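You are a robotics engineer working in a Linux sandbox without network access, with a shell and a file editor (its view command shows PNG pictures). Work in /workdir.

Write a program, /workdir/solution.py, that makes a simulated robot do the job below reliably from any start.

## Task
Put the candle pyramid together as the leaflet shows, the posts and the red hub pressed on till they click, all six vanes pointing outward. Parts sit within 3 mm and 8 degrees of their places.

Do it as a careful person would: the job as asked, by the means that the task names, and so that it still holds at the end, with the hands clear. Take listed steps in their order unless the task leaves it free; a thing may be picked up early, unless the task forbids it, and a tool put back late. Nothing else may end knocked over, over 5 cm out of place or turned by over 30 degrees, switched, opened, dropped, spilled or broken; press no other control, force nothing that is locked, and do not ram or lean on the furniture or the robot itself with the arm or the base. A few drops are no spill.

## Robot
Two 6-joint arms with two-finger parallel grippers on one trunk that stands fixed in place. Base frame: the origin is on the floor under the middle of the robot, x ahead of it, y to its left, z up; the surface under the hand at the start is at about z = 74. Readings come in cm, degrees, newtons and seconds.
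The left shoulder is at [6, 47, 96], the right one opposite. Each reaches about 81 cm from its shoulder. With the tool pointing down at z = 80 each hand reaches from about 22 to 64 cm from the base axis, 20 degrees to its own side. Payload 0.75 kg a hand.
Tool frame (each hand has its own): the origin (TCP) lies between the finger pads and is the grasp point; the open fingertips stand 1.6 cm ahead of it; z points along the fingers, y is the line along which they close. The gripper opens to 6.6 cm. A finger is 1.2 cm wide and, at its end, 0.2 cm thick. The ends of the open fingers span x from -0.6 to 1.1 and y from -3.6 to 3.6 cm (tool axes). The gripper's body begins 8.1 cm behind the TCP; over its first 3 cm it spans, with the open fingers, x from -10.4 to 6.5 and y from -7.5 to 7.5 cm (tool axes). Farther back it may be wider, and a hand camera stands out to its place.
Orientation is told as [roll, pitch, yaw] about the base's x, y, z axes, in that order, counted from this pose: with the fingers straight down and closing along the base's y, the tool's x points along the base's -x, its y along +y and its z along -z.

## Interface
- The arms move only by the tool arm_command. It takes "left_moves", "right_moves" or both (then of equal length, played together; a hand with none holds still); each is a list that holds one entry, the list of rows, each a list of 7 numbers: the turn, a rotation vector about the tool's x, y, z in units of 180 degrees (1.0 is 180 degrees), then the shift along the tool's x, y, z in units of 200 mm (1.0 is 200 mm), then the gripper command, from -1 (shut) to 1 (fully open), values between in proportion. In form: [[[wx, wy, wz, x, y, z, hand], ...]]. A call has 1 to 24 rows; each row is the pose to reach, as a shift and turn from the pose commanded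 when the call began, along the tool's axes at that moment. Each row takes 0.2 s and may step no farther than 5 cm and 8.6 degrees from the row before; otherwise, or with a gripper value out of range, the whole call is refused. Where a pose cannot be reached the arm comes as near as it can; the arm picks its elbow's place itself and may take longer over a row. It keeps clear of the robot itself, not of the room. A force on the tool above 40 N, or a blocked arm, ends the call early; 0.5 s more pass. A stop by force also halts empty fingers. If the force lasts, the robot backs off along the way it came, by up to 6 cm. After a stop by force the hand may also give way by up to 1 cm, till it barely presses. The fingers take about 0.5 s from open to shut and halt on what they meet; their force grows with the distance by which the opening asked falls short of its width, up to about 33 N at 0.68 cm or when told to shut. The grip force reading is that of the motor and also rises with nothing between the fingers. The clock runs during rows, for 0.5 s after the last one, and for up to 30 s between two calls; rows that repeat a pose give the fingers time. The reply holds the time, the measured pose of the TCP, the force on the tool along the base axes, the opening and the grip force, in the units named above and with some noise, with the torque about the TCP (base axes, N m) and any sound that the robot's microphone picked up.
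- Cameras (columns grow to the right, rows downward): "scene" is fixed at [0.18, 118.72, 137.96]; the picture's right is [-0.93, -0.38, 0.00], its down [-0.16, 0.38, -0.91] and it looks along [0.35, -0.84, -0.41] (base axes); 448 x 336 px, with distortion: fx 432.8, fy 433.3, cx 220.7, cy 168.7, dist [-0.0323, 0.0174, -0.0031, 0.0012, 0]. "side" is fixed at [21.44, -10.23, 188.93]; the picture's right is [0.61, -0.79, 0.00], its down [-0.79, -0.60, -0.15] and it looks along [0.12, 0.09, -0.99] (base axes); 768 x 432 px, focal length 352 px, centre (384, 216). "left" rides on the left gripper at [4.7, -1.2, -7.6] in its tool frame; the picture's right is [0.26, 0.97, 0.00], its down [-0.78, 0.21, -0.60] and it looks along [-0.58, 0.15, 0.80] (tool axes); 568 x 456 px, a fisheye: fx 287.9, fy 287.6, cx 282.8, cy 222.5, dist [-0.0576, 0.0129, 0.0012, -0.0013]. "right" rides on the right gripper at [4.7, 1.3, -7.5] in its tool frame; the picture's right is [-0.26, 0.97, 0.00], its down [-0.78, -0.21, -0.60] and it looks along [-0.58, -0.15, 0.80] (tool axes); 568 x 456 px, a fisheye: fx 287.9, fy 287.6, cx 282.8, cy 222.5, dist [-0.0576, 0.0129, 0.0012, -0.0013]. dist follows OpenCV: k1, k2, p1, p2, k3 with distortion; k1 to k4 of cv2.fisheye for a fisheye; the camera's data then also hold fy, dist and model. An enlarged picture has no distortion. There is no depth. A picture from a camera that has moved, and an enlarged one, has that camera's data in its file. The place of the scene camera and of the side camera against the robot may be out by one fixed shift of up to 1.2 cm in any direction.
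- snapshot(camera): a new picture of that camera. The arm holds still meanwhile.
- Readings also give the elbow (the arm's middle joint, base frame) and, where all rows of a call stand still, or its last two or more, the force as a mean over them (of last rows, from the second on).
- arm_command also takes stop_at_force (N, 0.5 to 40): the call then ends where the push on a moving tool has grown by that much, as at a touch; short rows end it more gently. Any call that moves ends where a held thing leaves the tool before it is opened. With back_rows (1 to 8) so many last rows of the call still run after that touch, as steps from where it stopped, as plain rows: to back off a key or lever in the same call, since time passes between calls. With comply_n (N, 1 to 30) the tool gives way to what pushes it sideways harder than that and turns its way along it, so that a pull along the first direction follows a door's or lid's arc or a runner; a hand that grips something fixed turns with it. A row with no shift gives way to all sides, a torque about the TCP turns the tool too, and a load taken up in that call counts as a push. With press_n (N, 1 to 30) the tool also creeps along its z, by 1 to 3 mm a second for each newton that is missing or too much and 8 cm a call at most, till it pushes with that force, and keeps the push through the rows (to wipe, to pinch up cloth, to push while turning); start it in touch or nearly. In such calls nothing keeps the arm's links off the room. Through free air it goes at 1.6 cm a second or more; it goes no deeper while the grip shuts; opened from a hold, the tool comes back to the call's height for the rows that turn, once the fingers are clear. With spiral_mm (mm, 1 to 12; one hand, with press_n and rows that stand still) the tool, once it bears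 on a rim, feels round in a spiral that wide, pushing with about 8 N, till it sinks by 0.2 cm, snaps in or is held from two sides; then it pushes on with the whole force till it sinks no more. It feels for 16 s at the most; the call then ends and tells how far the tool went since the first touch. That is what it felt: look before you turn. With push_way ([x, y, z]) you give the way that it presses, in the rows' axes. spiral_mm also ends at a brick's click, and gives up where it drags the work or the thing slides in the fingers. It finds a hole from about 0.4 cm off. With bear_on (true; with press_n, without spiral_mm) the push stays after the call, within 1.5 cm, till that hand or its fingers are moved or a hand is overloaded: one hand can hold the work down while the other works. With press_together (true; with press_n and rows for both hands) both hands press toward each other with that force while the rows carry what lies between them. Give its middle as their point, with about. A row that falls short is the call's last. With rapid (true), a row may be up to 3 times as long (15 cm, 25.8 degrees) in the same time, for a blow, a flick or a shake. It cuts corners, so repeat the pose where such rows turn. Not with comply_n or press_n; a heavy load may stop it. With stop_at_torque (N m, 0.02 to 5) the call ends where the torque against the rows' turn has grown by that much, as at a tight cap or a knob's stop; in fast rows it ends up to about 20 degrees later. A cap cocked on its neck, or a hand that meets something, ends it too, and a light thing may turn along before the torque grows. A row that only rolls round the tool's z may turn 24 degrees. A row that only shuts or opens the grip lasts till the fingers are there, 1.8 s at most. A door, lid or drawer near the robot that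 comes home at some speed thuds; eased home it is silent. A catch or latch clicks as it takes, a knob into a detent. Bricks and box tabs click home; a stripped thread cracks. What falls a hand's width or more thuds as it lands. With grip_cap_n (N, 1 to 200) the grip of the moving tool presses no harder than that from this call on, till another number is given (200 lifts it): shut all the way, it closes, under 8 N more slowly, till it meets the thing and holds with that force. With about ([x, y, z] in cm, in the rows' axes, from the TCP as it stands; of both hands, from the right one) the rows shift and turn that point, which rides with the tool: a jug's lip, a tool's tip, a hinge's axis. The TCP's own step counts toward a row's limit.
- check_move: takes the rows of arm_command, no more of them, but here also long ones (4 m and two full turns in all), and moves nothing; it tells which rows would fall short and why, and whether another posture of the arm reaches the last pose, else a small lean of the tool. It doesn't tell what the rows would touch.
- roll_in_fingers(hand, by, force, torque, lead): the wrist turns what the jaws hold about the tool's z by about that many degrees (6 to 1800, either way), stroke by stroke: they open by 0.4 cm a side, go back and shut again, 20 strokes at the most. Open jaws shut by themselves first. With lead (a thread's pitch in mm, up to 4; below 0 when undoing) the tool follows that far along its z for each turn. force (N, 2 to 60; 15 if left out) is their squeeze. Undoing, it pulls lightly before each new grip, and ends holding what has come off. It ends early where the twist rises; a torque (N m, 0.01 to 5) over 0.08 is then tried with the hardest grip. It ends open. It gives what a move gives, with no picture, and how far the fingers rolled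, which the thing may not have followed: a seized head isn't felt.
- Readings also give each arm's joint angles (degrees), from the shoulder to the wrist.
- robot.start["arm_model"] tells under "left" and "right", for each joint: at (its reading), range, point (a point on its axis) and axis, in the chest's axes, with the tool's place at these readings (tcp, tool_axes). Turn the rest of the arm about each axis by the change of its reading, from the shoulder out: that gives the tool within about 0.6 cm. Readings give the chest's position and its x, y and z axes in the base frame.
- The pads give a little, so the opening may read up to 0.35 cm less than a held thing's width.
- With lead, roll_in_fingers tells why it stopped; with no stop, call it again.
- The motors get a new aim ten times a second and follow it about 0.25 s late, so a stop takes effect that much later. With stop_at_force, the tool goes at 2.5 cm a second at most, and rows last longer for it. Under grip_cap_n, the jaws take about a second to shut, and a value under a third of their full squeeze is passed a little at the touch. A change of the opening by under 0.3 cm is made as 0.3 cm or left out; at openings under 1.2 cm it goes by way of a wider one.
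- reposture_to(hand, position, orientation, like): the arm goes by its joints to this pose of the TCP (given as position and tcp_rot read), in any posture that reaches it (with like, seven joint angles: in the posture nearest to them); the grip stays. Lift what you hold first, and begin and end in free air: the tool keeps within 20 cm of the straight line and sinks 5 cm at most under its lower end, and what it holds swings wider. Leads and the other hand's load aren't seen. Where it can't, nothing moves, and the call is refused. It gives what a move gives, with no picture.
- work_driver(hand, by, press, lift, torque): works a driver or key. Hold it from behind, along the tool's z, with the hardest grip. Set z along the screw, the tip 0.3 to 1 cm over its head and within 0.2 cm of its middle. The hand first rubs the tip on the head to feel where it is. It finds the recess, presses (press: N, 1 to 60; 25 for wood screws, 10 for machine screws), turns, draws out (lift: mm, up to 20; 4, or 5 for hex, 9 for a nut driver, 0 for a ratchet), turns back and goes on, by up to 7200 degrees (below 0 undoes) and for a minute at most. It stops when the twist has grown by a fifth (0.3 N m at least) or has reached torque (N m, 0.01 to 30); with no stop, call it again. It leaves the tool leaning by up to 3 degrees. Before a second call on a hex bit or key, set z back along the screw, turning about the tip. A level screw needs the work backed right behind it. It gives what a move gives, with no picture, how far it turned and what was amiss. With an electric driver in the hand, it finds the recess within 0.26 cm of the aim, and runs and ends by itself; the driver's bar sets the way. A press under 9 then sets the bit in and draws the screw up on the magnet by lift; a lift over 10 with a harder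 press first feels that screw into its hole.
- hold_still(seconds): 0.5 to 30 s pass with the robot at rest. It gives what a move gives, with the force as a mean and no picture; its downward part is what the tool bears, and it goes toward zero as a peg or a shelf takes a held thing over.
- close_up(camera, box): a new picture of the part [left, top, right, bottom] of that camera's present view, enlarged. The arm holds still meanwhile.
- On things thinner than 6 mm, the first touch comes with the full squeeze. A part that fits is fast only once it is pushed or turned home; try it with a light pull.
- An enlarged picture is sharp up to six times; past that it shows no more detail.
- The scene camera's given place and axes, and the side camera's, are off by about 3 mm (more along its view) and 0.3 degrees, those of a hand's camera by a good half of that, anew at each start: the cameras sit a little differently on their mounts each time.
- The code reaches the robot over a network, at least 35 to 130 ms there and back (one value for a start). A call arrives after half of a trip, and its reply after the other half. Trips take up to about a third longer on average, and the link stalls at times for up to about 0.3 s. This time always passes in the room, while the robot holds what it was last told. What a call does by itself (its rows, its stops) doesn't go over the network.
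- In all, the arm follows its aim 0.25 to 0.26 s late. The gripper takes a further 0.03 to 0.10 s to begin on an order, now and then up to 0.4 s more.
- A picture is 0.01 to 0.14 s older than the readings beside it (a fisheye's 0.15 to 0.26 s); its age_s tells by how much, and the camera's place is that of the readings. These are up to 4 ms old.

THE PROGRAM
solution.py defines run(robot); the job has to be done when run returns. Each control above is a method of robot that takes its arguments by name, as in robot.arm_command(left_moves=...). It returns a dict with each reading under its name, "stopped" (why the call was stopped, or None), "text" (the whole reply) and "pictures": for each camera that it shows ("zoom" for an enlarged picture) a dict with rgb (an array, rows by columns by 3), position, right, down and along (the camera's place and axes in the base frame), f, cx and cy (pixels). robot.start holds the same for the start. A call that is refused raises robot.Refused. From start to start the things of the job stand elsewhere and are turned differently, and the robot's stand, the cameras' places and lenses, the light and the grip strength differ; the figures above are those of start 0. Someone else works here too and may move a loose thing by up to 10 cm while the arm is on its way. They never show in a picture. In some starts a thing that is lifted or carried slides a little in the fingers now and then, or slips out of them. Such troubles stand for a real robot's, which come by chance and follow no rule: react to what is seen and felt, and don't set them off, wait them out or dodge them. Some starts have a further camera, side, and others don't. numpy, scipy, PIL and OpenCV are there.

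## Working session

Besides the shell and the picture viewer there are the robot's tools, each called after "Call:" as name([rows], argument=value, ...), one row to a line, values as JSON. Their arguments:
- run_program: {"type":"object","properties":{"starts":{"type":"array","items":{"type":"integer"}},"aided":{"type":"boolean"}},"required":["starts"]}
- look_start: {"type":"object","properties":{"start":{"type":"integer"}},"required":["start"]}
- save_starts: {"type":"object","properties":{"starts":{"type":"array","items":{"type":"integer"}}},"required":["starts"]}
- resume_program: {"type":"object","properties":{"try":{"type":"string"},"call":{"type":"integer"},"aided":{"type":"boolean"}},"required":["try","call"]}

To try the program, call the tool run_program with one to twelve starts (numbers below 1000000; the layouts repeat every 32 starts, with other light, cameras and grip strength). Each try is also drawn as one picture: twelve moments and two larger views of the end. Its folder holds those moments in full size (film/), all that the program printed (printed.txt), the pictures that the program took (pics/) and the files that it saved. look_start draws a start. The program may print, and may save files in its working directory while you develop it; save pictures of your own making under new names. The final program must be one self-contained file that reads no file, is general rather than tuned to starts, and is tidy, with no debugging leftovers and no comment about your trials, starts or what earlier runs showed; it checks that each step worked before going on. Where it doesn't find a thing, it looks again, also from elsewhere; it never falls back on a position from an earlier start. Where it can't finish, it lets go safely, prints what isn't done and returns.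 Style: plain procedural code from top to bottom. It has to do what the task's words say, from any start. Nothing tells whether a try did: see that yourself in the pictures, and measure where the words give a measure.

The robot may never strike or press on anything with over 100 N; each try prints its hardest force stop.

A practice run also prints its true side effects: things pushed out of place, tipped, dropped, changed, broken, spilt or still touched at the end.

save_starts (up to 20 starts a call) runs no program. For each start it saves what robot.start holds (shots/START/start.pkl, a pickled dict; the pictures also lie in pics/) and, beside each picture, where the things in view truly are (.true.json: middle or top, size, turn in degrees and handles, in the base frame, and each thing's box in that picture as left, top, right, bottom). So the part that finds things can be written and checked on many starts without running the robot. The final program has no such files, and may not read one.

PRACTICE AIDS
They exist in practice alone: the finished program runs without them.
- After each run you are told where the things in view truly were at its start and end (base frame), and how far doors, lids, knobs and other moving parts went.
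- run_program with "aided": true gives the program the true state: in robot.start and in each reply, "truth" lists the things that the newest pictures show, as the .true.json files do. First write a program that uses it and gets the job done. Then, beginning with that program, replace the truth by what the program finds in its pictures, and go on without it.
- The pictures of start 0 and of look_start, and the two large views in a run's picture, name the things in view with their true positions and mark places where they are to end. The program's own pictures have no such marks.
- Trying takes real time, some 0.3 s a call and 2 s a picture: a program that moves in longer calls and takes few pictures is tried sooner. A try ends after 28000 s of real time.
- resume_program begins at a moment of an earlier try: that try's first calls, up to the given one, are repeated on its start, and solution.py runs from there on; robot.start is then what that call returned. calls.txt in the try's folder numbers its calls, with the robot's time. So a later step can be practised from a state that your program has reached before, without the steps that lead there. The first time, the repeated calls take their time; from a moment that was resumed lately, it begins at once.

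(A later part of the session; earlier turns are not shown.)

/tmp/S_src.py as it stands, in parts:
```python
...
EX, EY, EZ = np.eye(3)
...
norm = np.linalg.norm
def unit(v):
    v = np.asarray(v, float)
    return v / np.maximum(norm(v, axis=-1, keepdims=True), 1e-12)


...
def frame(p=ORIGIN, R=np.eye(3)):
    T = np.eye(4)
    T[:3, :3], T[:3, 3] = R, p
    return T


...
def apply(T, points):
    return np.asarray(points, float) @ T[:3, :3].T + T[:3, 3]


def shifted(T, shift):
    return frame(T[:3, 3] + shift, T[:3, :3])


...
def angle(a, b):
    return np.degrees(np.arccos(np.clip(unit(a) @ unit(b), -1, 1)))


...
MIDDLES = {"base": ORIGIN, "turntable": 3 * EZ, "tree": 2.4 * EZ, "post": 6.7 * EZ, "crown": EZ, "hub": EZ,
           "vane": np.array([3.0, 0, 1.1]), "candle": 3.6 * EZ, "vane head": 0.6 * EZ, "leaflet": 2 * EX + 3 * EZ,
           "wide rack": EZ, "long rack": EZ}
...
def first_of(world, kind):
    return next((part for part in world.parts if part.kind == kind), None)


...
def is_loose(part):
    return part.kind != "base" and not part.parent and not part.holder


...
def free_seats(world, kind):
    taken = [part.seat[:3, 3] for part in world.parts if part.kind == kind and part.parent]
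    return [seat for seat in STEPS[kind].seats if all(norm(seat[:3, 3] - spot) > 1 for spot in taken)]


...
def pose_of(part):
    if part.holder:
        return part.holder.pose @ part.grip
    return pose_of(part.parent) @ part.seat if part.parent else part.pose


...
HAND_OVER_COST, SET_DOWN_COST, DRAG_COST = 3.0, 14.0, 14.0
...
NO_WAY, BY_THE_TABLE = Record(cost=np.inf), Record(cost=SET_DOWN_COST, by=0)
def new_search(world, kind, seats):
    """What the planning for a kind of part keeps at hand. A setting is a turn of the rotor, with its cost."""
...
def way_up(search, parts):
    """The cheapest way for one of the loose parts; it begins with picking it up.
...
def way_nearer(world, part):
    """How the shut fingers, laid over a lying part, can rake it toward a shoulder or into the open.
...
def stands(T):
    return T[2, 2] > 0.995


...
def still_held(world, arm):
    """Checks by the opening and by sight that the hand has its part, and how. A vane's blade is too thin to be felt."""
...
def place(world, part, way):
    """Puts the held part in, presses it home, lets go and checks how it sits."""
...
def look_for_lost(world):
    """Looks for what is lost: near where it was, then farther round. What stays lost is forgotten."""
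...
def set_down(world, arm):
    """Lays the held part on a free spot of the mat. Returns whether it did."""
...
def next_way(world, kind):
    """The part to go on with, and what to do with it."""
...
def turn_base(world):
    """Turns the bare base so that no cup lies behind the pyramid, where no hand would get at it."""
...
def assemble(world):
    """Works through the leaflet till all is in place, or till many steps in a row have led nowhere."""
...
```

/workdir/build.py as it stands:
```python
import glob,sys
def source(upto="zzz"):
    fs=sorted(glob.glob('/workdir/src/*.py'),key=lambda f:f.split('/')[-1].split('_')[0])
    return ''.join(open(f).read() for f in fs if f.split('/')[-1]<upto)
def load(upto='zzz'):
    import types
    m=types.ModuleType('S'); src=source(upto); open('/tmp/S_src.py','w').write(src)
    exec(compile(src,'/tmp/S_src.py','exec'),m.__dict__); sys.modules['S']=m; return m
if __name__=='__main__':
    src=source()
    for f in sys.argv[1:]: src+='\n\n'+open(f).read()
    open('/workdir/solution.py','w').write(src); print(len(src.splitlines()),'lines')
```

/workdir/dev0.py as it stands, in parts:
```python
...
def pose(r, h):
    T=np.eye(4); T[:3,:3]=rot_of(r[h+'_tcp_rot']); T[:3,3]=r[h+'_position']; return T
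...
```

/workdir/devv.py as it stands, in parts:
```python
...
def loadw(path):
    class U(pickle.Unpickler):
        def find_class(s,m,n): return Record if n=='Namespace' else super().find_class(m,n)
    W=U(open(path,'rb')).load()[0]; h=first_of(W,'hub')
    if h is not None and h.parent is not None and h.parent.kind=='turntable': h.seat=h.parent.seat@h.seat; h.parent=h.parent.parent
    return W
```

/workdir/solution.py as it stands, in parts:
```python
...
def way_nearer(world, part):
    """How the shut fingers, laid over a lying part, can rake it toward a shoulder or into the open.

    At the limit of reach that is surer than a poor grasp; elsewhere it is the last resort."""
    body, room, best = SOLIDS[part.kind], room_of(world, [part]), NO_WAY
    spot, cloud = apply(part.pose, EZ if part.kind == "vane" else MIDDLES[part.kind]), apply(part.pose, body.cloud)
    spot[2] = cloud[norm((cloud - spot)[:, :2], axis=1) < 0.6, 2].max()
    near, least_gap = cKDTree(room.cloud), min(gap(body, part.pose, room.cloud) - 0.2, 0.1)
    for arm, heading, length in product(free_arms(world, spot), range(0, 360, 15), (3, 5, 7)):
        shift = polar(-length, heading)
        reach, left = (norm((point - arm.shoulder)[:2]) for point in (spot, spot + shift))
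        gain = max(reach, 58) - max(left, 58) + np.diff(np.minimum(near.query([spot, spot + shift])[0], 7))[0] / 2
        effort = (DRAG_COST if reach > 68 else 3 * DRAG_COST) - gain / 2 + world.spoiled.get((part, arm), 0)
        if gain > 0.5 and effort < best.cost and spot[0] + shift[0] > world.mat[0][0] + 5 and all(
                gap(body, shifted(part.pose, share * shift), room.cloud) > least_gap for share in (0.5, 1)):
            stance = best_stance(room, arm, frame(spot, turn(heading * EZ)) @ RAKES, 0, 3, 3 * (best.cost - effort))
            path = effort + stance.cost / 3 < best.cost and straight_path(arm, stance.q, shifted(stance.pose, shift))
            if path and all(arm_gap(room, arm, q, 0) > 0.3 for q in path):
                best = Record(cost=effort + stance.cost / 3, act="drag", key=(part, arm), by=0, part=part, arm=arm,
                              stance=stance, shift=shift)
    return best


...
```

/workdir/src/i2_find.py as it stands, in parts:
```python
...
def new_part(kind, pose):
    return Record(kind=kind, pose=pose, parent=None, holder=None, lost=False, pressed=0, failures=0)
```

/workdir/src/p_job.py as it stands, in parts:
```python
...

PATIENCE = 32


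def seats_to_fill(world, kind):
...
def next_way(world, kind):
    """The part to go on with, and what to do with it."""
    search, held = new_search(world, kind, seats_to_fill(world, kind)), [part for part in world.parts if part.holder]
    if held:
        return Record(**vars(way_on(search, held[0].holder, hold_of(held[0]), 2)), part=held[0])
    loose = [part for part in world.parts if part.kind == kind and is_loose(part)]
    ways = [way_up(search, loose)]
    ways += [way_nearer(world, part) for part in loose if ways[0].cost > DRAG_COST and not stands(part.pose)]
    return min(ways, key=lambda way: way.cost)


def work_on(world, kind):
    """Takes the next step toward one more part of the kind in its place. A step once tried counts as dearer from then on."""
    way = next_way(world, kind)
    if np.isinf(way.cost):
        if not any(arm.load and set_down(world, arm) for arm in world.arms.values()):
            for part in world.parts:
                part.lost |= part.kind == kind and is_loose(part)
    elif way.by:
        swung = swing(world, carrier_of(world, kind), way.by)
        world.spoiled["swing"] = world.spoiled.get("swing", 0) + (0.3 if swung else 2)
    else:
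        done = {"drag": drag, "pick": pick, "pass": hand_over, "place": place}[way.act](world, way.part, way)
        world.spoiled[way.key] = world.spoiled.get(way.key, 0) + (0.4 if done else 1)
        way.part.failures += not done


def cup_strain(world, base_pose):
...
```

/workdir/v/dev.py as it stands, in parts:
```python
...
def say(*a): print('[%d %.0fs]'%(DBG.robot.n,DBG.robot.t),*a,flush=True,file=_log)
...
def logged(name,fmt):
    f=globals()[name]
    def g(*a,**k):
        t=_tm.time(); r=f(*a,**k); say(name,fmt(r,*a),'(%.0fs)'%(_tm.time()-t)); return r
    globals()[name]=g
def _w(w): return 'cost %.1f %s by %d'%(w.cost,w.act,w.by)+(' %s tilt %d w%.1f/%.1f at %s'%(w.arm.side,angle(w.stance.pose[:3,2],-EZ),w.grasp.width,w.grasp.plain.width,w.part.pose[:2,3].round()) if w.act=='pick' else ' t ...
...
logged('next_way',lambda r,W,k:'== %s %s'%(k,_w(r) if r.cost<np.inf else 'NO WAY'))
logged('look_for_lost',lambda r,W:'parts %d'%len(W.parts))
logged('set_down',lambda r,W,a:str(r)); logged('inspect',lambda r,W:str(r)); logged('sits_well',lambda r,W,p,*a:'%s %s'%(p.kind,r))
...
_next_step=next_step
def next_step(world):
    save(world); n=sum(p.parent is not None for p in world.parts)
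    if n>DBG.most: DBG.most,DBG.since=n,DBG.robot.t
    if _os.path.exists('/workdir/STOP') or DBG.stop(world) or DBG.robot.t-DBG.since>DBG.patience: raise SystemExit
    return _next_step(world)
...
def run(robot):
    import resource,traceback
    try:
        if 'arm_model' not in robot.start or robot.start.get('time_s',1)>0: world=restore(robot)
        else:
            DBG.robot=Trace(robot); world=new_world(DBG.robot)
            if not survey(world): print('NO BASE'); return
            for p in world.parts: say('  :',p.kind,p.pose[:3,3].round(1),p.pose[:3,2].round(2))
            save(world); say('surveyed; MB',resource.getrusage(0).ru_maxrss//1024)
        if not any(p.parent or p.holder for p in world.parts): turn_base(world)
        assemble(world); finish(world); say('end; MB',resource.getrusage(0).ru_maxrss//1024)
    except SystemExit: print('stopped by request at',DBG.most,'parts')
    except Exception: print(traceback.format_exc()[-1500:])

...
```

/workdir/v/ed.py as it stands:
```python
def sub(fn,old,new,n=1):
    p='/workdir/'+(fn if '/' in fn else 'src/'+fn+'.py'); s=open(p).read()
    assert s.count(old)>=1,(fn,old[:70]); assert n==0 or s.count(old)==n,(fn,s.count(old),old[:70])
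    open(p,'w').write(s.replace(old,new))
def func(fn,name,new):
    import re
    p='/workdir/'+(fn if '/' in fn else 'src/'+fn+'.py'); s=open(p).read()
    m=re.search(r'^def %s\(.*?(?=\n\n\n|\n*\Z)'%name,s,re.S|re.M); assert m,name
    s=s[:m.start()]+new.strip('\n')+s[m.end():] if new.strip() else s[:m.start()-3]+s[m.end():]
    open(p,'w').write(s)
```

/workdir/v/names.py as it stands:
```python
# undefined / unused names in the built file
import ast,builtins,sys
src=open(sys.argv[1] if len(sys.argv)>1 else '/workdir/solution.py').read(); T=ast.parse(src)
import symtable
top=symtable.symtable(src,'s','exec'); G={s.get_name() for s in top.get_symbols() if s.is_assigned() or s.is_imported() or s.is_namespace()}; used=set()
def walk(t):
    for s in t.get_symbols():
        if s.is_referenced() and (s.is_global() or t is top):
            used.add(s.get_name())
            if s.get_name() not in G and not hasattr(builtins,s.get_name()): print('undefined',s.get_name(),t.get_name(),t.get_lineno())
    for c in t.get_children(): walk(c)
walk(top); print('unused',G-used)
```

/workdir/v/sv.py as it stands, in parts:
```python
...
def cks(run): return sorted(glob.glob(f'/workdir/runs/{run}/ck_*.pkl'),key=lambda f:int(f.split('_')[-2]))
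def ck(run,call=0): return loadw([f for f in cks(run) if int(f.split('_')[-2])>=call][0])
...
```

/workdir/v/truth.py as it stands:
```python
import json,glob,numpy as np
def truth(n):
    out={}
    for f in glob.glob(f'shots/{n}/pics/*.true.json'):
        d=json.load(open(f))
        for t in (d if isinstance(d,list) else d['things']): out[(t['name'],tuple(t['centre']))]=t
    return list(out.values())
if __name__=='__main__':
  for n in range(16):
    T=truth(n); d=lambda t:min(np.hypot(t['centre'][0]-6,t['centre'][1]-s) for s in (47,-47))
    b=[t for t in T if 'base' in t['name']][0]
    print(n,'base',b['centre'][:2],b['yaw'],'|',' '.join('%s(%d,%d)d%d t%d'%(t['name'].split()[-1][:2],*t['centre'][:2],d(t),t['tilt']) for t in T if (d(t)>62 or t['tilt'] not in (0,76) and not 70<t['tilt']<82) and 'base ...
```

```bash
cd /workdir && cat > /tmp/e.py <<'EOF'
from ed import *
sub('p_job','''    loose = [part for part in world.parts if part.kind == kind and is_loose(part)]
    ways = [way_up(search, loose)]
    ways += [way_nearer(world, part) for part in loose if ways[0].cost > DRAG_COST and not stands(part.pose)]
    return min(ways, key=lambda way: way.cost)


def work_on(world, kind):
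    """Takes the next step toward one more part of the kind in its place. A step once tried counts as dearer from then on."""
''','''    return way_to_get(search, [part for part in world.parts if part.kind == kind and is_loose(part)])


def way_to_get(search, parts):
    """How to pick up one of the loose parts, or else to rake one nearer."""
    ways = [way_up(search, parts)]
    ways += [way_nearer(search.world, part) for part in parts if ways[0].cost > DRAG_COST and not stands(part.pose)]
    return min(ways, key=lambda way: way.cost)


def carry_out(world, way):
    """Takes the first step of a way. A step once tried counts as dearer from then on."""
    done = {"drag": drag, "pick": pick, "pass": hand_over, "place": place}[way.act](world, way.part, way)
    world.spoiled[way.key] = world.spoiled.get(way.key, 0) + (0.4 if done else 1)
    way.part.failures += not done


def work_on(world, kind):
    """Takes the next step toward one more part of the kind in its place."""
''')
sub('p_job','''    else:
        done = {"drag": drag, "pick": pick, "pass": hand_over, "place": place}[way.act](world, way.part, way)
        world.spoiled[way.key] = world.spoiled.get(way.key, 0) + (0.4 if done else 1)
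        way.part.failures += not done
''','''    else:
        carry_out(world, way)
''')
sub('p_job','''def next_step(world):''','''def lies_behind(world, part):
    """Whether the pyramid will stand between a part and both shoulders."""
    middle = first_of(world, "base").pose[:2, 3]
    off = apply(pose_of(part), MIDDLES[part.kind])[:2] - middle
    return norm(off) < 25 and all(off @ unit(middle - arm.shoulder[:2]) > 3 for arm in world.arms.values())


def clear_far_side(world):
    """While the base is bare, moves the parts of the late steps from behind it into the open."""
    for _ in range(7):
        behind = [part for part in world.parts if part.kind in ("hub", "vane", "candle") and lies_behind(world, part)]
        way = way_to_get(new_search(world, behind[0].kind, NO_SEATS), behind[:1]) if behind else NO_WAY
        if np.isinf(way.cost):
            return
        carry_out(world, way)
        if way.arm.load and still_held(world, way.arm) and not set_down(world, way.arm):
            return
        if way.part.lost:
            look_for_lost(world)


def next_step(world):''')
sub('p_job','''PATIENCE = 32
''','''PATIENCE = 32
NO_SEATS = [frame(-200 * EZ)]
''')
sub('p_job','''        turn_base(world)
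        assemble(world)''','''        turn_base(world)
        clear_far_side(world)
        assemble(world)''')
sub('v/dev.py','''for p in world.parts): turn_base(world)''','''for p in world.parts): turn_base(world); clear_far_side(world)''')
sub('v/dev.py','''logged('look_for_lost',''','''logged('way_to_get',lambda r,S,ps:'== early %s %s'%(S.kind,_w(r) if r.cost<np.inf else 'NO WAY')) if 0 else None
logged('look_for_lost',''')
EOF
./py /tmp/e.py; python3 build.py; cat v/devv.py | head -30; cat > /tmp/t.py <<'EOF'
from sv import *
import time
for run,call in (('053_start117',82),('042_start85',0),('040_start53',0)):
  W=ck(run,call); base=first_of(W,'base'); print(run,base.pose[:3,3],[p.kind for p in W.parts if p.parent or p.holder])
  ps=[p for p in W.parts if p.kind in ('hub','vane','candle') and lies_behind(W,p)]; p=ps[0]; T=p.pose
  for sh in ((0,0),(-1.5,-2.6),(-3.8,-2.1),(-3.5,-6)):
    p.pose=shifted(T,[*sh,0]); t=time.time(); s=new_search(W,'vane',NO_SEATS); w=way_up(s,[p]); d=way_nearer(W,p)
    print('  ',p.pose[:3,3].round(1),lies_behind(W,p),'up %.1f'%w.cost,w.cost<99 and (w.arm.side,round(angle(w.stance.pose[:3,2],-EZ)),round(w.grasp.width,2),w.grasp.plain.width,w.stance.q.round()),'drag %.1f'%d.cost,getattr(d,'shift',''),'%.0fs'%(time.time()-t))
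EOF
./py /tmp/t.py
```

```text
2644 lines
053_start117 [47.19 -2.4  76.41] ['turntable']cat: v/devv.py: No such file or directory
Traceback (most recent call last):
  File "/tmp/t.py", line 7, in <module>
    p.pose=shifted(T,[*sh,0]); t=time.time(); s=new_search(W,'vane',NO_SEATS); w=way_up(s,[p]); d=way_nearer(W,p)
                                                ~~~~~~~~~~^^^^^^^^^^^^^^^^^^^
  File "/tmp/S_src.py", line 1272, in new_search
    turn_in_mind(carrier, by)
    ~~~~~~~~~~~~^^^^^^^^^^^^^
  File "/tmp/S_src.py", line 1543, in turn_in_mind
    part.seat = part.seat @ spin(by * EZ)
                ^^^^^^^^^
AttributeError: 'Record' object has no attribute 'seat'
```

```bash
cd /workdir && cat > /tmp/e.py <<'EOF'
from ed import *
sub('i2_find','''parent=None, holder=None, lost=False''','''parent=None, seat=np.eye(4), holder=None, lost=False''')
sub('v/dev.py','''logged('way_to_get',lambda r,S,ps:'== early %s %s'%(S.kind,_w(r) if r.cost<np.inf else 'NO WAY')) if 0 else None
''','''_carry_out=carry_out
def carry_out(world,way):
    if not first_of(world,'turntable').parent and way.part.kind!='turntable': say('== early',way.part.kind,_w(way))
    return _carry_out(world,way)
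''')
EOF
./py /tmp/e.py; python3 build.py; cat > /tmp/t.py <<'EOF'
from sv import *
import time
for run,call in (('053_start117',0),('042_start85',0),('040_start53',0)):
  W=ck(run,call); base=first_of(W,'base'); print(run,base.pose[:3,3],[p.kind for p in W.parts if p.parent or p.holder])
  for p in W.parts: p.seat=np.eye(4)
  ps=[p for p in W.parts if p.kind in ('hub','vane','candle') and lies_behind(W,p)]; p=ps[0]; T=p.pose
  for sh in ((0,0),(-1.5,-2.6),(-3.8,-2.1),(-3.5,-6)):
    p.pose=shifted(T,[*sh,0]); t=time.time(); s=new_search(W,'vane',NO_SEATS); w=way_up(s,[p]); d=way_nearer(W,p)
    print('  ',p.pose[:3,3].round(1),lies_behind(W,p),'up %.1f'%w.cost,w.cost<99 and (w.arm.side,round(angle(w.stance.pose[:3,2],-EZ)),round(w.grasp.width,2),w.grasp.plain.width,w.stance.q.round()),'drag %.1f'%d.cost,getattr(d,'shift',''),'%.0fs'%(time.time()-t))
EOF
./py /tmp/t.py
```

```text
2644 lines
053_start117 [47.19 -2.4  76.41] []
   [64.7 -5.5 74.6] True up 21.6 ('right', 42, 1.87, 1.13, array([32., 64., 50., 25., 28.,  8.])) drag 14.6 [-1.5 -2.6  0. ] 0s
   [63.2 -8.1 74.6] True up 18.2 ('right', 34, 1.5, 1.13, array([  35.,   59.,   56.,   -3.,   31., -145.])) drag 12.4 [-2.5  -4.33  0.  ] 0s
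   [60.9 -7.6 74.6] True up 17.7 ('right', 34, 1.5, 1.13, array([  37.,   56.,   63.,   -5.,   27., -141.])) drag 40.3 [-0. -7.  0.] 0s
   [ 61.2 -11.5  74.6] True up 17.2 ('right', 29, 1.13, 1.13, array([  38.,   56.,   61.,  -22.,   39., -127.])) drag 41.1 [-1.29 -4.83  0.  ] 0s
042_start85 [47.11 -2.49 76.39] []
   [64.6 -5.6 74.6] True up 21.4 ('right', 41, 1.87, 1.13, array([32., 64., 51., 25., 28.,  9.])) drag 14.5 [-1.5 -2.6  0. ] 0s
   [63.1 -8.2 74.6] True up 18.2 ('right', 34, 1.5, 1.13, array([  35.,   59.,   56.,   -4.,   31., -144.])) drag 11.8 [-3.5  -6.06  0.  ] 0s
   [60.8 -7.7 74.6] True up 17.7 ('right', 34, 1.5, 1.13, array([  37.,   56.,   63.,   -6.,   27., -140.])) drag 40.3 [-0. -7.  0.] 0s
   [ 61.1 -11.6  74.6] True up 17.2 ('right', 29, 1.13, 1.13, array([  38.,   56.,   61.,  -22.,   39., -127.])) drag 41.0 [-1.5 -2.6  0. ] 0s
040_start53 [47.3  -2.57 76.31] []
   [64.8 -5.7 74.5] True up 21.5 ('right', 42, 1.87, 1.13, array([32., 64., 51., 24., 27.,  8.])) drag 14.7 [-1.5 -2.6  0. ] 0s
   [63.3 -8.3 74.5] True up 18.2 ('right', 34, 1.5, 1.13, array([  35.,   59.,   56.,   -4.,   30., -144.])) drag 11.8 [-3.5  -6.06  0.  ] 0s
   [61.  -7.8 74.5] True up 17.7 ('right', 34, 1.5, 1.13, array([  37.,   56.,   64.,   -7.,   27., -140.])) drag 40.3 [-0. -7.  0.] 0s
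   [ 61.3 -11.7  74.5] True up 17.3 ('right', 30, 1.13, 1.13, array([  38.,   56.,   61.,  -23.,   39., -126.])) drag 41.1 [-1.5 -2.6  0. ] 0s
```

```bash
cd /workdir && cat > /tmp/e.py <<'EOF'
from ed import *
func('p_job','clear_far_side','''def move_into_open(world, part):
    """Rakes a part nearer if need be, picks it up and lays it on a free spot."""
    for _ in range(6):
        way = way_to_get(new_search(world, part.kind, NO_SEATS), [part]) if part in world.parts else NO_WAY
        if np.isinf(way.cost):
            return
        carry_out(world, way)
        if part.holder and still_held(world, way.arm):
            if set_down(world, way.arm):
                look_for_lost(world)
            return
        if part.lost:
            look_for_lost(world)


def clear_far_side(world):
    """While the base is bare, takes the parts of the late steps from behind it."""
    for part in [part for part in world.parts if part.kind in ("hub", "vane", "candle") and lies_behind(world, part)]:
        if not any(arm.load for arm in world.arms.values()):
            move_into_open(world, part)
''')
EOF
./py /tmp/e.py; python3 build.py; python3 v/names.py; grep -n "class Record" -A8 src/a_geom.py; cat > /tmp/t.py <<'EOF'
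from sv import *
import time
seen={}
for d in sorted(glob.glob('/workdir/runs/0[3-5]*_start*')):
    n=int(d.split('start')[1]); f=cks(os.path.basename(d))
    if f and int(f[0].split('_')[-2])<140: seen[n%32]=f[0]
for n in sorted(seen):
    W=loadw(seen[n]); b=[(p.kind,p.pose[:2,3].round()) for p in W.parts if p.kind in ('hub','vane','candle') and lies_behind(W,p)]
    if b: print(n,b)
for run in ('053_start124',)+tuple(os.path.basename(d) for d in sorted(glob.glob('/workdir/runs/0[45]*_start*')) if int(d.split('start')[1])%32==12):
    for f in cks(run):
        W=loadw(f)
        far=[p for p in W.parts if p.kind=='vane' and is_loose(p) and stands(p.pose) and p.pose[0,3]>63]
        if far and first_of(W,'hub').parent and len([p for p in W.parts if p.kind=='vane' and is_loose(p)])<=1 and not any(p.holder for p in W.parts):
            for p in W.parts: p.seat=getattr(p,'seat',np.eye(4))
            W.spoiled={}
            for k in range(5):
                t=time.time(); w=next_way(W,'vane')
                if w.cost==np.inf: print('none'); break
                print(run,f.split('/')[-1],far[0].pose[:3,3].round(1),'%.1f'%w.cost,w.act,w.by,w.arm.side,round(angle(w.stance.pose[:3,2],-EZ)),round(w.grasp.width,2),w.grasp.plain.width,w.grasp.final,w.grasp.pose[:3,3],'%.0fs'%(time.time()-t))
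                W.spoiled[w.key]=W.spoiled.get(w.key,0)+1
            break
EOF
./py /tmp/t.py
```

```text
2652 lines
unused {'run', 'MEETING_SPOTS'}
16:class Record:
17-    """A bundle of named values."""
18-
19-    def __init__(self, **values):
20-        self.__dict__.update(values)
21-
22-
23-# ---------------------------------------------------------------- geometry
24-
21 [('vane', array([65., -6.]))]
```

```bash
cd /workdir && ls -d runs/0[3-5]*_start{12,44,76,108,28,60,92,124} 2>/dev/null; grep -h "next_way == vane\|pick vane" runs/053_start124/log.txt runs/053_start108/log.txt | cut -c1-120 | head -60
```

```text
runs/032_start12
runs/035_start12
runs/036_start12
runs/037_start12
runs/040_start28
runs/042_start92
runs/043_start92
runs/044_start92
runs/045_start92
runs/046_start92
runs/047_start92
runs/048_start92
runs/051_start76
runs/053_start108
runs/053_start124
[395 658s] next_way == vane cost 5.7 pick by 0 right tilt 47 w0.2/0.2 at [ 68. -42.] (3s)
[404 677s] pick vane True open [6.59, 0.08] clicks 4 (19s)
[405 677s] next_way == vane cost 4.9 pass by 0 w1.2 (0s)
[416 701s] next_way == vane cost 1.5 place by 0 tilt 29 (0s)
[438 726s] next_way == vane cost 7.7 pick by 0 right tilt 21 w1.6/1.2 at [ 61. -26.] (3s)
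[446 745s] pick vane True open [2.48, 1.08] clicks 4 (24s)
[447 745s] next_way == vane cost 7.6 pass by 0 w0.2 (0s)
[459 771s] next_way == vane cost 4.2 pass by 0 w1.2 (0s)
[470 791s] next_way == vane cost 0.9 place by 0 tilt 29 (0s)
[492 819s] next_way == vane cost 8.8 pick by 0 right tilt 31 w1.9/1.2 at [ 52. -34.] (3s)
[499 835s] pick vane True open [6.59, 1.08] clicks 4 (22s)
[500 835s] next_way == vane cost 8.1 pass by 0 w0.2 (0s)
[512 862s] next_way == vane cost 4.7 pass by 0 w1.2 (0s)
[527 892s] next_way == vane cost 1.7 place by 0 tilt 29 (0s)
[552 924s] next_way == vane cost 13.8 pick by -60 right tilt 43 w1.1/1.1 at [ 70. -19.] (6s)
[562 948s] next_way == vane cost 11.4 pick by 0 right tilt 43 w1.1/1.1 at [ 70. -19.] (7s)
[570 969s] pick vane True open [6.59, 0.0] clicks 4 (25s)
[584 994s] next_way == vane cost 11.7 pick by 0 right tilt 34 w4.2/4.2 at [ 70. -19.] (5s)
[593 1016s] pick vane True open [6.59, 4.05] clicks 4 (23s)
[594 1016s] next_way == vane cost 9.0 pass by 0 w0.7 (4s)
[596 1021s] next_way == vane cost 9.0 pass by 0 w0.7 (2s)
[691 1226s] next_way == vane cost 11.9 pick by 0 right tilt 42 w1.1/1.1 at [ 70. -19.] (7s)
[702 1276s] pick vane True open [6.59, 1.08] clicks 4 (73s)
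[703 1276s] next_way == vane cost 8.1 pass by 0 w0.2 (1s)
[718 1300s] next_way == vane cost 12.3 pick by 0 right tilt 34 w3.1/3.1 at [ 70. -19.] (6s)
[728 1325s] pick vane True open [6.59, 0.0] clicks 4 (36s)
[729 1325s] next_way == vane cost 9.0 pass by 0 w4.2 (2s)
[738 1344s] next_way == vane cost 9.1 pass by 0 w4.2 (2s)
[405 700s] next_way == vane cost 4.5 pick by 0 right tilt 32 w1.2/1.2 at [ 64. -29.] (0s)
[416 720s] pick vane True open [6.58, 1.08] clicks 4 (24s)
[417 720s] next_way == vane cost 1.1 place by 0 tilt 30 (0s)
[436 742s] next_way == vane cost 5.4 pick by 0 right tilt 37 w0.8/0.2 at [ 48. -25.] (1s)
[445 759s] pick vane True open [6.58, 0.07] clicks 4 (24s)
[446 759s] next_way == vane cost 3.9 pass by 0 w1.2 (0s)
[458 783s] next_way == vane cost 7.7 pass by 0 w0.2 (0s)
[469 803s] next_way == vane cost 4.4 pass by 0 w1.2 (0s)
[484 839s] next_way == vane cost 1.4 place by 0 tilt 29 (0s)
[505 870s] next_way == vane cost 5.8 pick by 0 right tilt 28 w1.2/0.2 at [ 51. -40.] (1s)
[512 885s] pick vane True open [2.48, 0.07] clicks 4 (21s)
[513 885s] next_way == vane cost 4.3 pass by 0 w1.2 (0s)
[526 910s] next_way == vane cost 1.2 place by 0 tilt 31 (0s)
[547 940s] next_way == vane cost 8.9 pick by 60 right tilt 49 w0.2/0.2 at [ 73. -19.] (4s)
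[556 962s] next_way == vane cost 6.5 pick by 0 right tilt 49 w0.2/0.2 at [ 73. -19.] (2s)
[566 981s] pick vane True open [4.88, 0.07] clicks 4 (27s)
[567 981s] next_way == vane cost 4.5 pass by 0 w1.2 (0s)
[579 1008s] next_way == vane cost 1.1 place by 0 tilt 29 (0s)
[600 1038s] next_way == vane cost 9.6 pick by -120 right tilt 39 w1.1/1.2 at [ 60. -12.] (6s)
[611 1068s] next_way == vane cost 8.8 pick by -30 right tilt 39 w1.1/1.2 at [ 60. -12.] (5s)
[620 1089s] next_way == vane cost 6.7 pick by 0 right tilt 39 w1.1/1.2 at [ 60. -12.] (2s)
[630 1111s] pick vane True open [4.89, 1.08] clicks 4 (32s)
[631 1111s] next_way == vane cost 1.3 place by 0 tilt 32 (0s)
[652 1142s] next_way == vane cost 11.2 pick by -150 right tilt 4 w1.5/0.2 at [ 45. -29.] (4s)
[663 1172s] next_way == vane cost 10.5 pick by -90 right tilt 4 w1.5/0.2 at [ 45. -29.] (4s)
[673 1197s] next_way == vane cost 7.2 pick by 0 right tilt 4 w1.5/0.2 at [ 45. -29.] (6s)
[680 1212s] pick vane True open [4.89, 0.07] clicks 4 (30s)
[681 1212s] next_way == vane cost 4.3 pass by 0 w1.2 (0s)
[693 1237s] next_way == vane cost 0.5 place by 0 tilt 29 (0s)
```

```bash
cd /workdir && grep -h "next_way == vane\|pick vane" runs/051_start76/log.txt runs/037_start12/log.txt runs/036_start12/log.txt runs/042_start92/log.txt runs/040_start28/log.txt| grep -A1 "at \[ 7[0-9]" | cut -c1-120; cat > /tmp/t.py <<'EOF'
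from sv import *
import time
for run,call in (('053_start124',562),('053_start108',556)):
    W=ck(run,call)
    far=max([p for p in W.parts if p.kind=='vane' and is_loose(p)],key=lambda p:p.pose[0,3]); print(run,far.pose[:3,3],far.pose[:3,0],far.pose[:3,2],stands(far.pose))
    W.spoiled={}
    for k in range(6):
        t=time.time(); s=new_search(W,'vane',free_seats(W,'vane')); w=way_up(s,[far])
        if w.cost==np.inf: print('none'); break
        print('  %.1f'%w.cost,w.act,w.by,w.arm.side,round(angle(w.stance.pose[:3,2],-EZ)),round(w.grasp.width,2),w.grasp.plain.width,w.grasp.final,w.grasp.pose[:3,3],w.grasp.pose[:3,2],'st %.1f'%w.stance.cost,w.stance.q.round(),'%.0fs'%(time.time()-t))
        W.spoiled[w.key]=W.spoiled.get(w.key,0)+1
EOF
./py /tmp/t.py
```

```text
[805 1424s] next_way == vane cost 8.7 pick by 60 right tilt 47 w0.2/0.2 at [ 73. -19.] (10s)
[816 1449s] next_way == vane cost 6.3 pick by 0 right tilt 47 w0.2/0.2 at [ 73. -19.] (1s)
[824 1464s] pick vane True open [4.88, 0.07] clicks 4 (17s)
--
[747 1312s] next_way == vane cost 11.8 pick by 0 right tilt 36 w4.2/4.2 at [ 70. -19.] (4s)
[757 1332s] pick vane True open [6.6, 4.05] clicks 4 (24s)
--
[837 1530s] next_way == vane cost 12.8 pick by 0 right tilt 42 w1.1/1.1 at [ 70. -19.] (4s)
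[845 1556s] pick vane True open [6.6, 1.08] clicks 4 (36s)
053_start124 [ 76.02 -27.89  74.63] [ 0.6  -0.79  0.08] [0.76 0.6  0.26] False
none
053_start108 [ 73.31 -18.8   74.75] [-0.47 -0.88  0.05] [ 0.85 -0.44  0.28] False
  6.5 pick 0 right 50 0.25 0.25 False [ 6.91 -1.36  0.35] [-0.34  0.8   0.49] st 1.7 [ 26.  60.  63. -65.  25.   7.] 0s
  7.0 pick 0 right 50 0.25 0.25 False [ 7.1  -1.3   0.38] [-0.34  0.8   0.49] st 2.3 [ 25.  60.  64. 115. -25.   7.] 0s
  7.5 pick 0 right 34 0.76 0.25 False [ 6.91 -1.43  0.52] [-0.34  0.91  0.22] st 2.2 [ 22.  63.  50. -16.  36. -36.] 0s
  7.5 pick 0 right 50 0.25 0.25 False [ 6.91 -1.36  0.35] [-0.34  0.8   0.49] st 1.7 [ 26.  60.  63. -65.  25.   7.] 0s
  7.6 pick 0 right 34 0.76 0.25 False [ 7.1  -1.37  0.53] [-0.34  0.91  0.22] st 2.4 [ 22.  62.  50. -16.  36. 144.] 0s
  7.8 pick 0 right 46 0.76 0.25 False [ 7.26 -1.24  0.57] [-0.64  0.74  0.18] st 2.6 [16. 58. 66. 41. 15. 86.] 0s
```

```bash
cd /workdir && cat > /tmp/t.py <<'EOF'
from sv import *
import time
for run,call in (('053_start124',562),('053_start108',405),('051_start76',380)):
    W=ck(run,call)
    r=[p for p in W.parts if p.kind=='vane' and is_loose(p) and stands(p.pose)]
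    if not r: continue
    far=max(r,key=lambda p:p.pose[0,3]); print(run,far.pose[:3,3],far.pose[:3,0],far.pose[:3,2],stands(far.pose))
    W.spoiled={}
    for k in range(7):
        t=time.time(); s=new_search(W,'vane',free_seats(W,'vane')); w=way_up(s,[far])
        if w.cost==np.inf: print('none'); break
        print('  %.1f'%w.cost,w.act,w.by,w.arm.side,round(angle(w.stance.pose[:3,2],-EZ)),round(w.grasp.width,2),w.grasp.plain.width,w.grasp.final,w.grasp.pose[:3,3],w.grasp.pose[:3,2],'st %.1f'%w.stance.cost,w.stance.q.round(),'%.0fs'%(time.time()-t))
        W.spoiled[w.key]=W.spoiled.get(w.key,0)+1
EOF
./py /tmp/t.py
```

```text
053_start124 [ 69.65 -18.85  75.82] [ 0.   -1.   -0.02] [ 0.03 -0.02  1.  ] True
  11.6 pick 0 right 59 1.13 1.13 False [ 0.   -1.47  2.68] [ 0.    0.87 -0.5 ] st 1.5 [ 32.  59.  67.  89. -26. -70.] 1s
  11.7 pick 0 right 44 1.13 1.13 False [ 0.   -1.38  2.7 ] [ 0.    0.71 -0.71] st 1.1 [ 30.  60.  56. -40.  30.  59.] 1s
  12.2 pick 0 right 44 1.13 1.13 False [ 0.   -1.52  2.56] [ 0.    0.71 -0.71] st 1.3 [  30.   59.   57.  -40.   30. -121.] 1s
  12.6 pick 0 right 59 1.13 1.13 False [ 0.   -1.47  2.68] [ 0.    0.87 -0.5 ] st 1.5 [ 32.  59.  67.  89. -26. -70.] 1s
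  12.7 pick 0 right 44 1.13 1.13 False [ 0.   -1.38  2.7 ] [ 0.    0.71 -0.71] st 1.1 [ 30.  60.  56. -40.  30.  59.] 1s
  13.2 pick 0 right 44 1.13 1.13 False [ 0.   -1.52  2.56] [ 0.    0.71 -0.71] st 1.3 [  30.   59.   57.  -40.   30. -121.] 1s
  13.6 pick 0 right 59 1.13 1.13 False [ 0.   -1.47  2.68] [ 0.    0.87 -0.5 ] st 1.5 [ 32.  59.  67.  89. -26. -70.] 1s
053_start108 [ 63.63 -29.15  75.94] [-0.   -1.   -0.04] [-0.03 -0.04  1.  ] True
  4.5 pick 0 right 32 1.2 1.2 True [0.31 0.   1.79] [-0.5   0.   -0.87] st 3.0 [  7.  62.  48.  34.  68. -96.] 0s
  5.5 pick 0 right 32 1.2 1.2 True [0.31 0.   1.79] [-0.5   0.   -0.87] st 3.0 [  7.  62.  48.  34.  68. -96.] 0s
  6.0 pick 0 right 47 1.2 1.2 True [0.49 0.   1.69] [-0.71  0.   -0.71] st 4.8 [   3.   65.   49.   51.   71. -107.] 0s
  6.5 pick 0 right 32 1.2 1.2 True [0.31 0.   1.79] [-0.5   0.   -0.87] st 3.0 [  7.  62.  48.  34.  68. -96.] 0s
  7.0 pick 0 right 47 1.2 1.2 True [0.49 0.   1.69] [-0.71  0.   -0.71] st 4.8 [   3.   65.   49.   51.   71. -107.] 0s
  7.5 pick 0 right 32 1.2 1.2 True [0.31 0.   1.79] [-0.5   0.   -0.87] st 3.0 [  7.  62.  48.  34.  68. -96.] 0s
  8.0 pick 0 right 47 1.2 1.2 True [0.49 0.   1.69] [-0.71  0.   -0.71] st 4.8 [   3.   65.   49.   51.   71. -107.] 1s
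051_start76 [ 63.71 -29.07  75.86] [-0.01 -1.   -0.03] [-0.02 -0.03  1.  ] True
Traceback (most recent call last):
  File "/tmp/t.py", line 10, in <module>
    t=time.time(); s=new_search(W,'vane',free_seats(W,'vane')); w=way_up(s,[far])
                     ~~~~~~~~~~^^^^^^^^^^^^^^^^^^^^^^^^^^^^^^^
  File "/tmp/S_src.py", line 1272, in new_search
    turn_in_mind(carrier, by)
    ~~~~~~~~~~~~^^^^^^^^^^^^^
  File "/tmp/S_src.py", line 1543, in turn_in_mind
    part.seat = part.seat @ spin(by * EZ)
                ^^^^^^^^^
AttributeError: 'Record' object has no attribute 'seat'
```

```bash
cd /workdir && python3 - <<'EOF'
import glob,os,collections
R=collections.defaultdict(list)
for d in sorted(glob.glob('runs/0*_start*')):
    run,n=d[5:8],int(d.split('start')[1])
    if int(run)<38 or int(run) in (54,55): continue
    try: t=open(d+'/printed.txt').read()
    except: continue
    if 'restored' in t: continue
    R[n%32].append('%s:%d%s'%(run[1:],n,'+' if 'put together' in t else '-'))
for k in range(32): print(k,' '.join(R[k]))
EOF
```

```text
0 42:64+
1 42:65+
2 42:66- 51:98- 53:130+
3 40:35+ 42:67+
4 42:68- 51:100+
5 42:69+
6 51:70+
7 51:71+
8 51:72+
9 40:41- 42:73- 51:105+
10 51:74+
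11 51:75- 52:75- 53:107+
12 51:76+ 53:108+
13 51:77+
14 51:78+
15 51:79+
16 39:16+ 53:80+
17 39:17+ 53:81+
18 39:18- 40:50+ 53:82-
19 39:19+ 53:83+
20 39:20+ 53:84+
21 39:21- 40:53- 42:85- 53:117-
22 39:22- 40:54- 42:86+
23 39:23- 42:55+ 53:87+
24 39:24- 40:56+ 53:88+
25 39:25- 40:57+
26 39:26- 40:58- 42:90+
27 39:27+
28 40:28- 42:92- 43:92- 44:92- 45:92- 46:92- 47:92- 48:92- 53:124-
29 40:29+
30 40:30+
31 40:31+
```

```bash
cd /workdir && cat > /tmp/e.py <<'EOF'
from ed import *
sub('h2_ways','world.spoiled.get((part, arm), 0)','world.spoiled.get((part, heading), 0)')
sub('h2_ways','key=(part, arm), by=0','key=(part, heading), by=0')
EOF
./py /tmp/e.py; python3 build.py; python3 v/names.py; python3 build.py v/dev.py; python3 -c "import ast;ast.parse(open('solution.py').read())"; rm -f STOP; tar czf /tmp/bak/src_1500.tgz src v/*.py; df -h /workdir | tail -1
```

```text
2652 lines
unused {'run', 'MEETING_SPOTS'}
2803 lines
/dev/vda        252G   15G   67G  18% /
```

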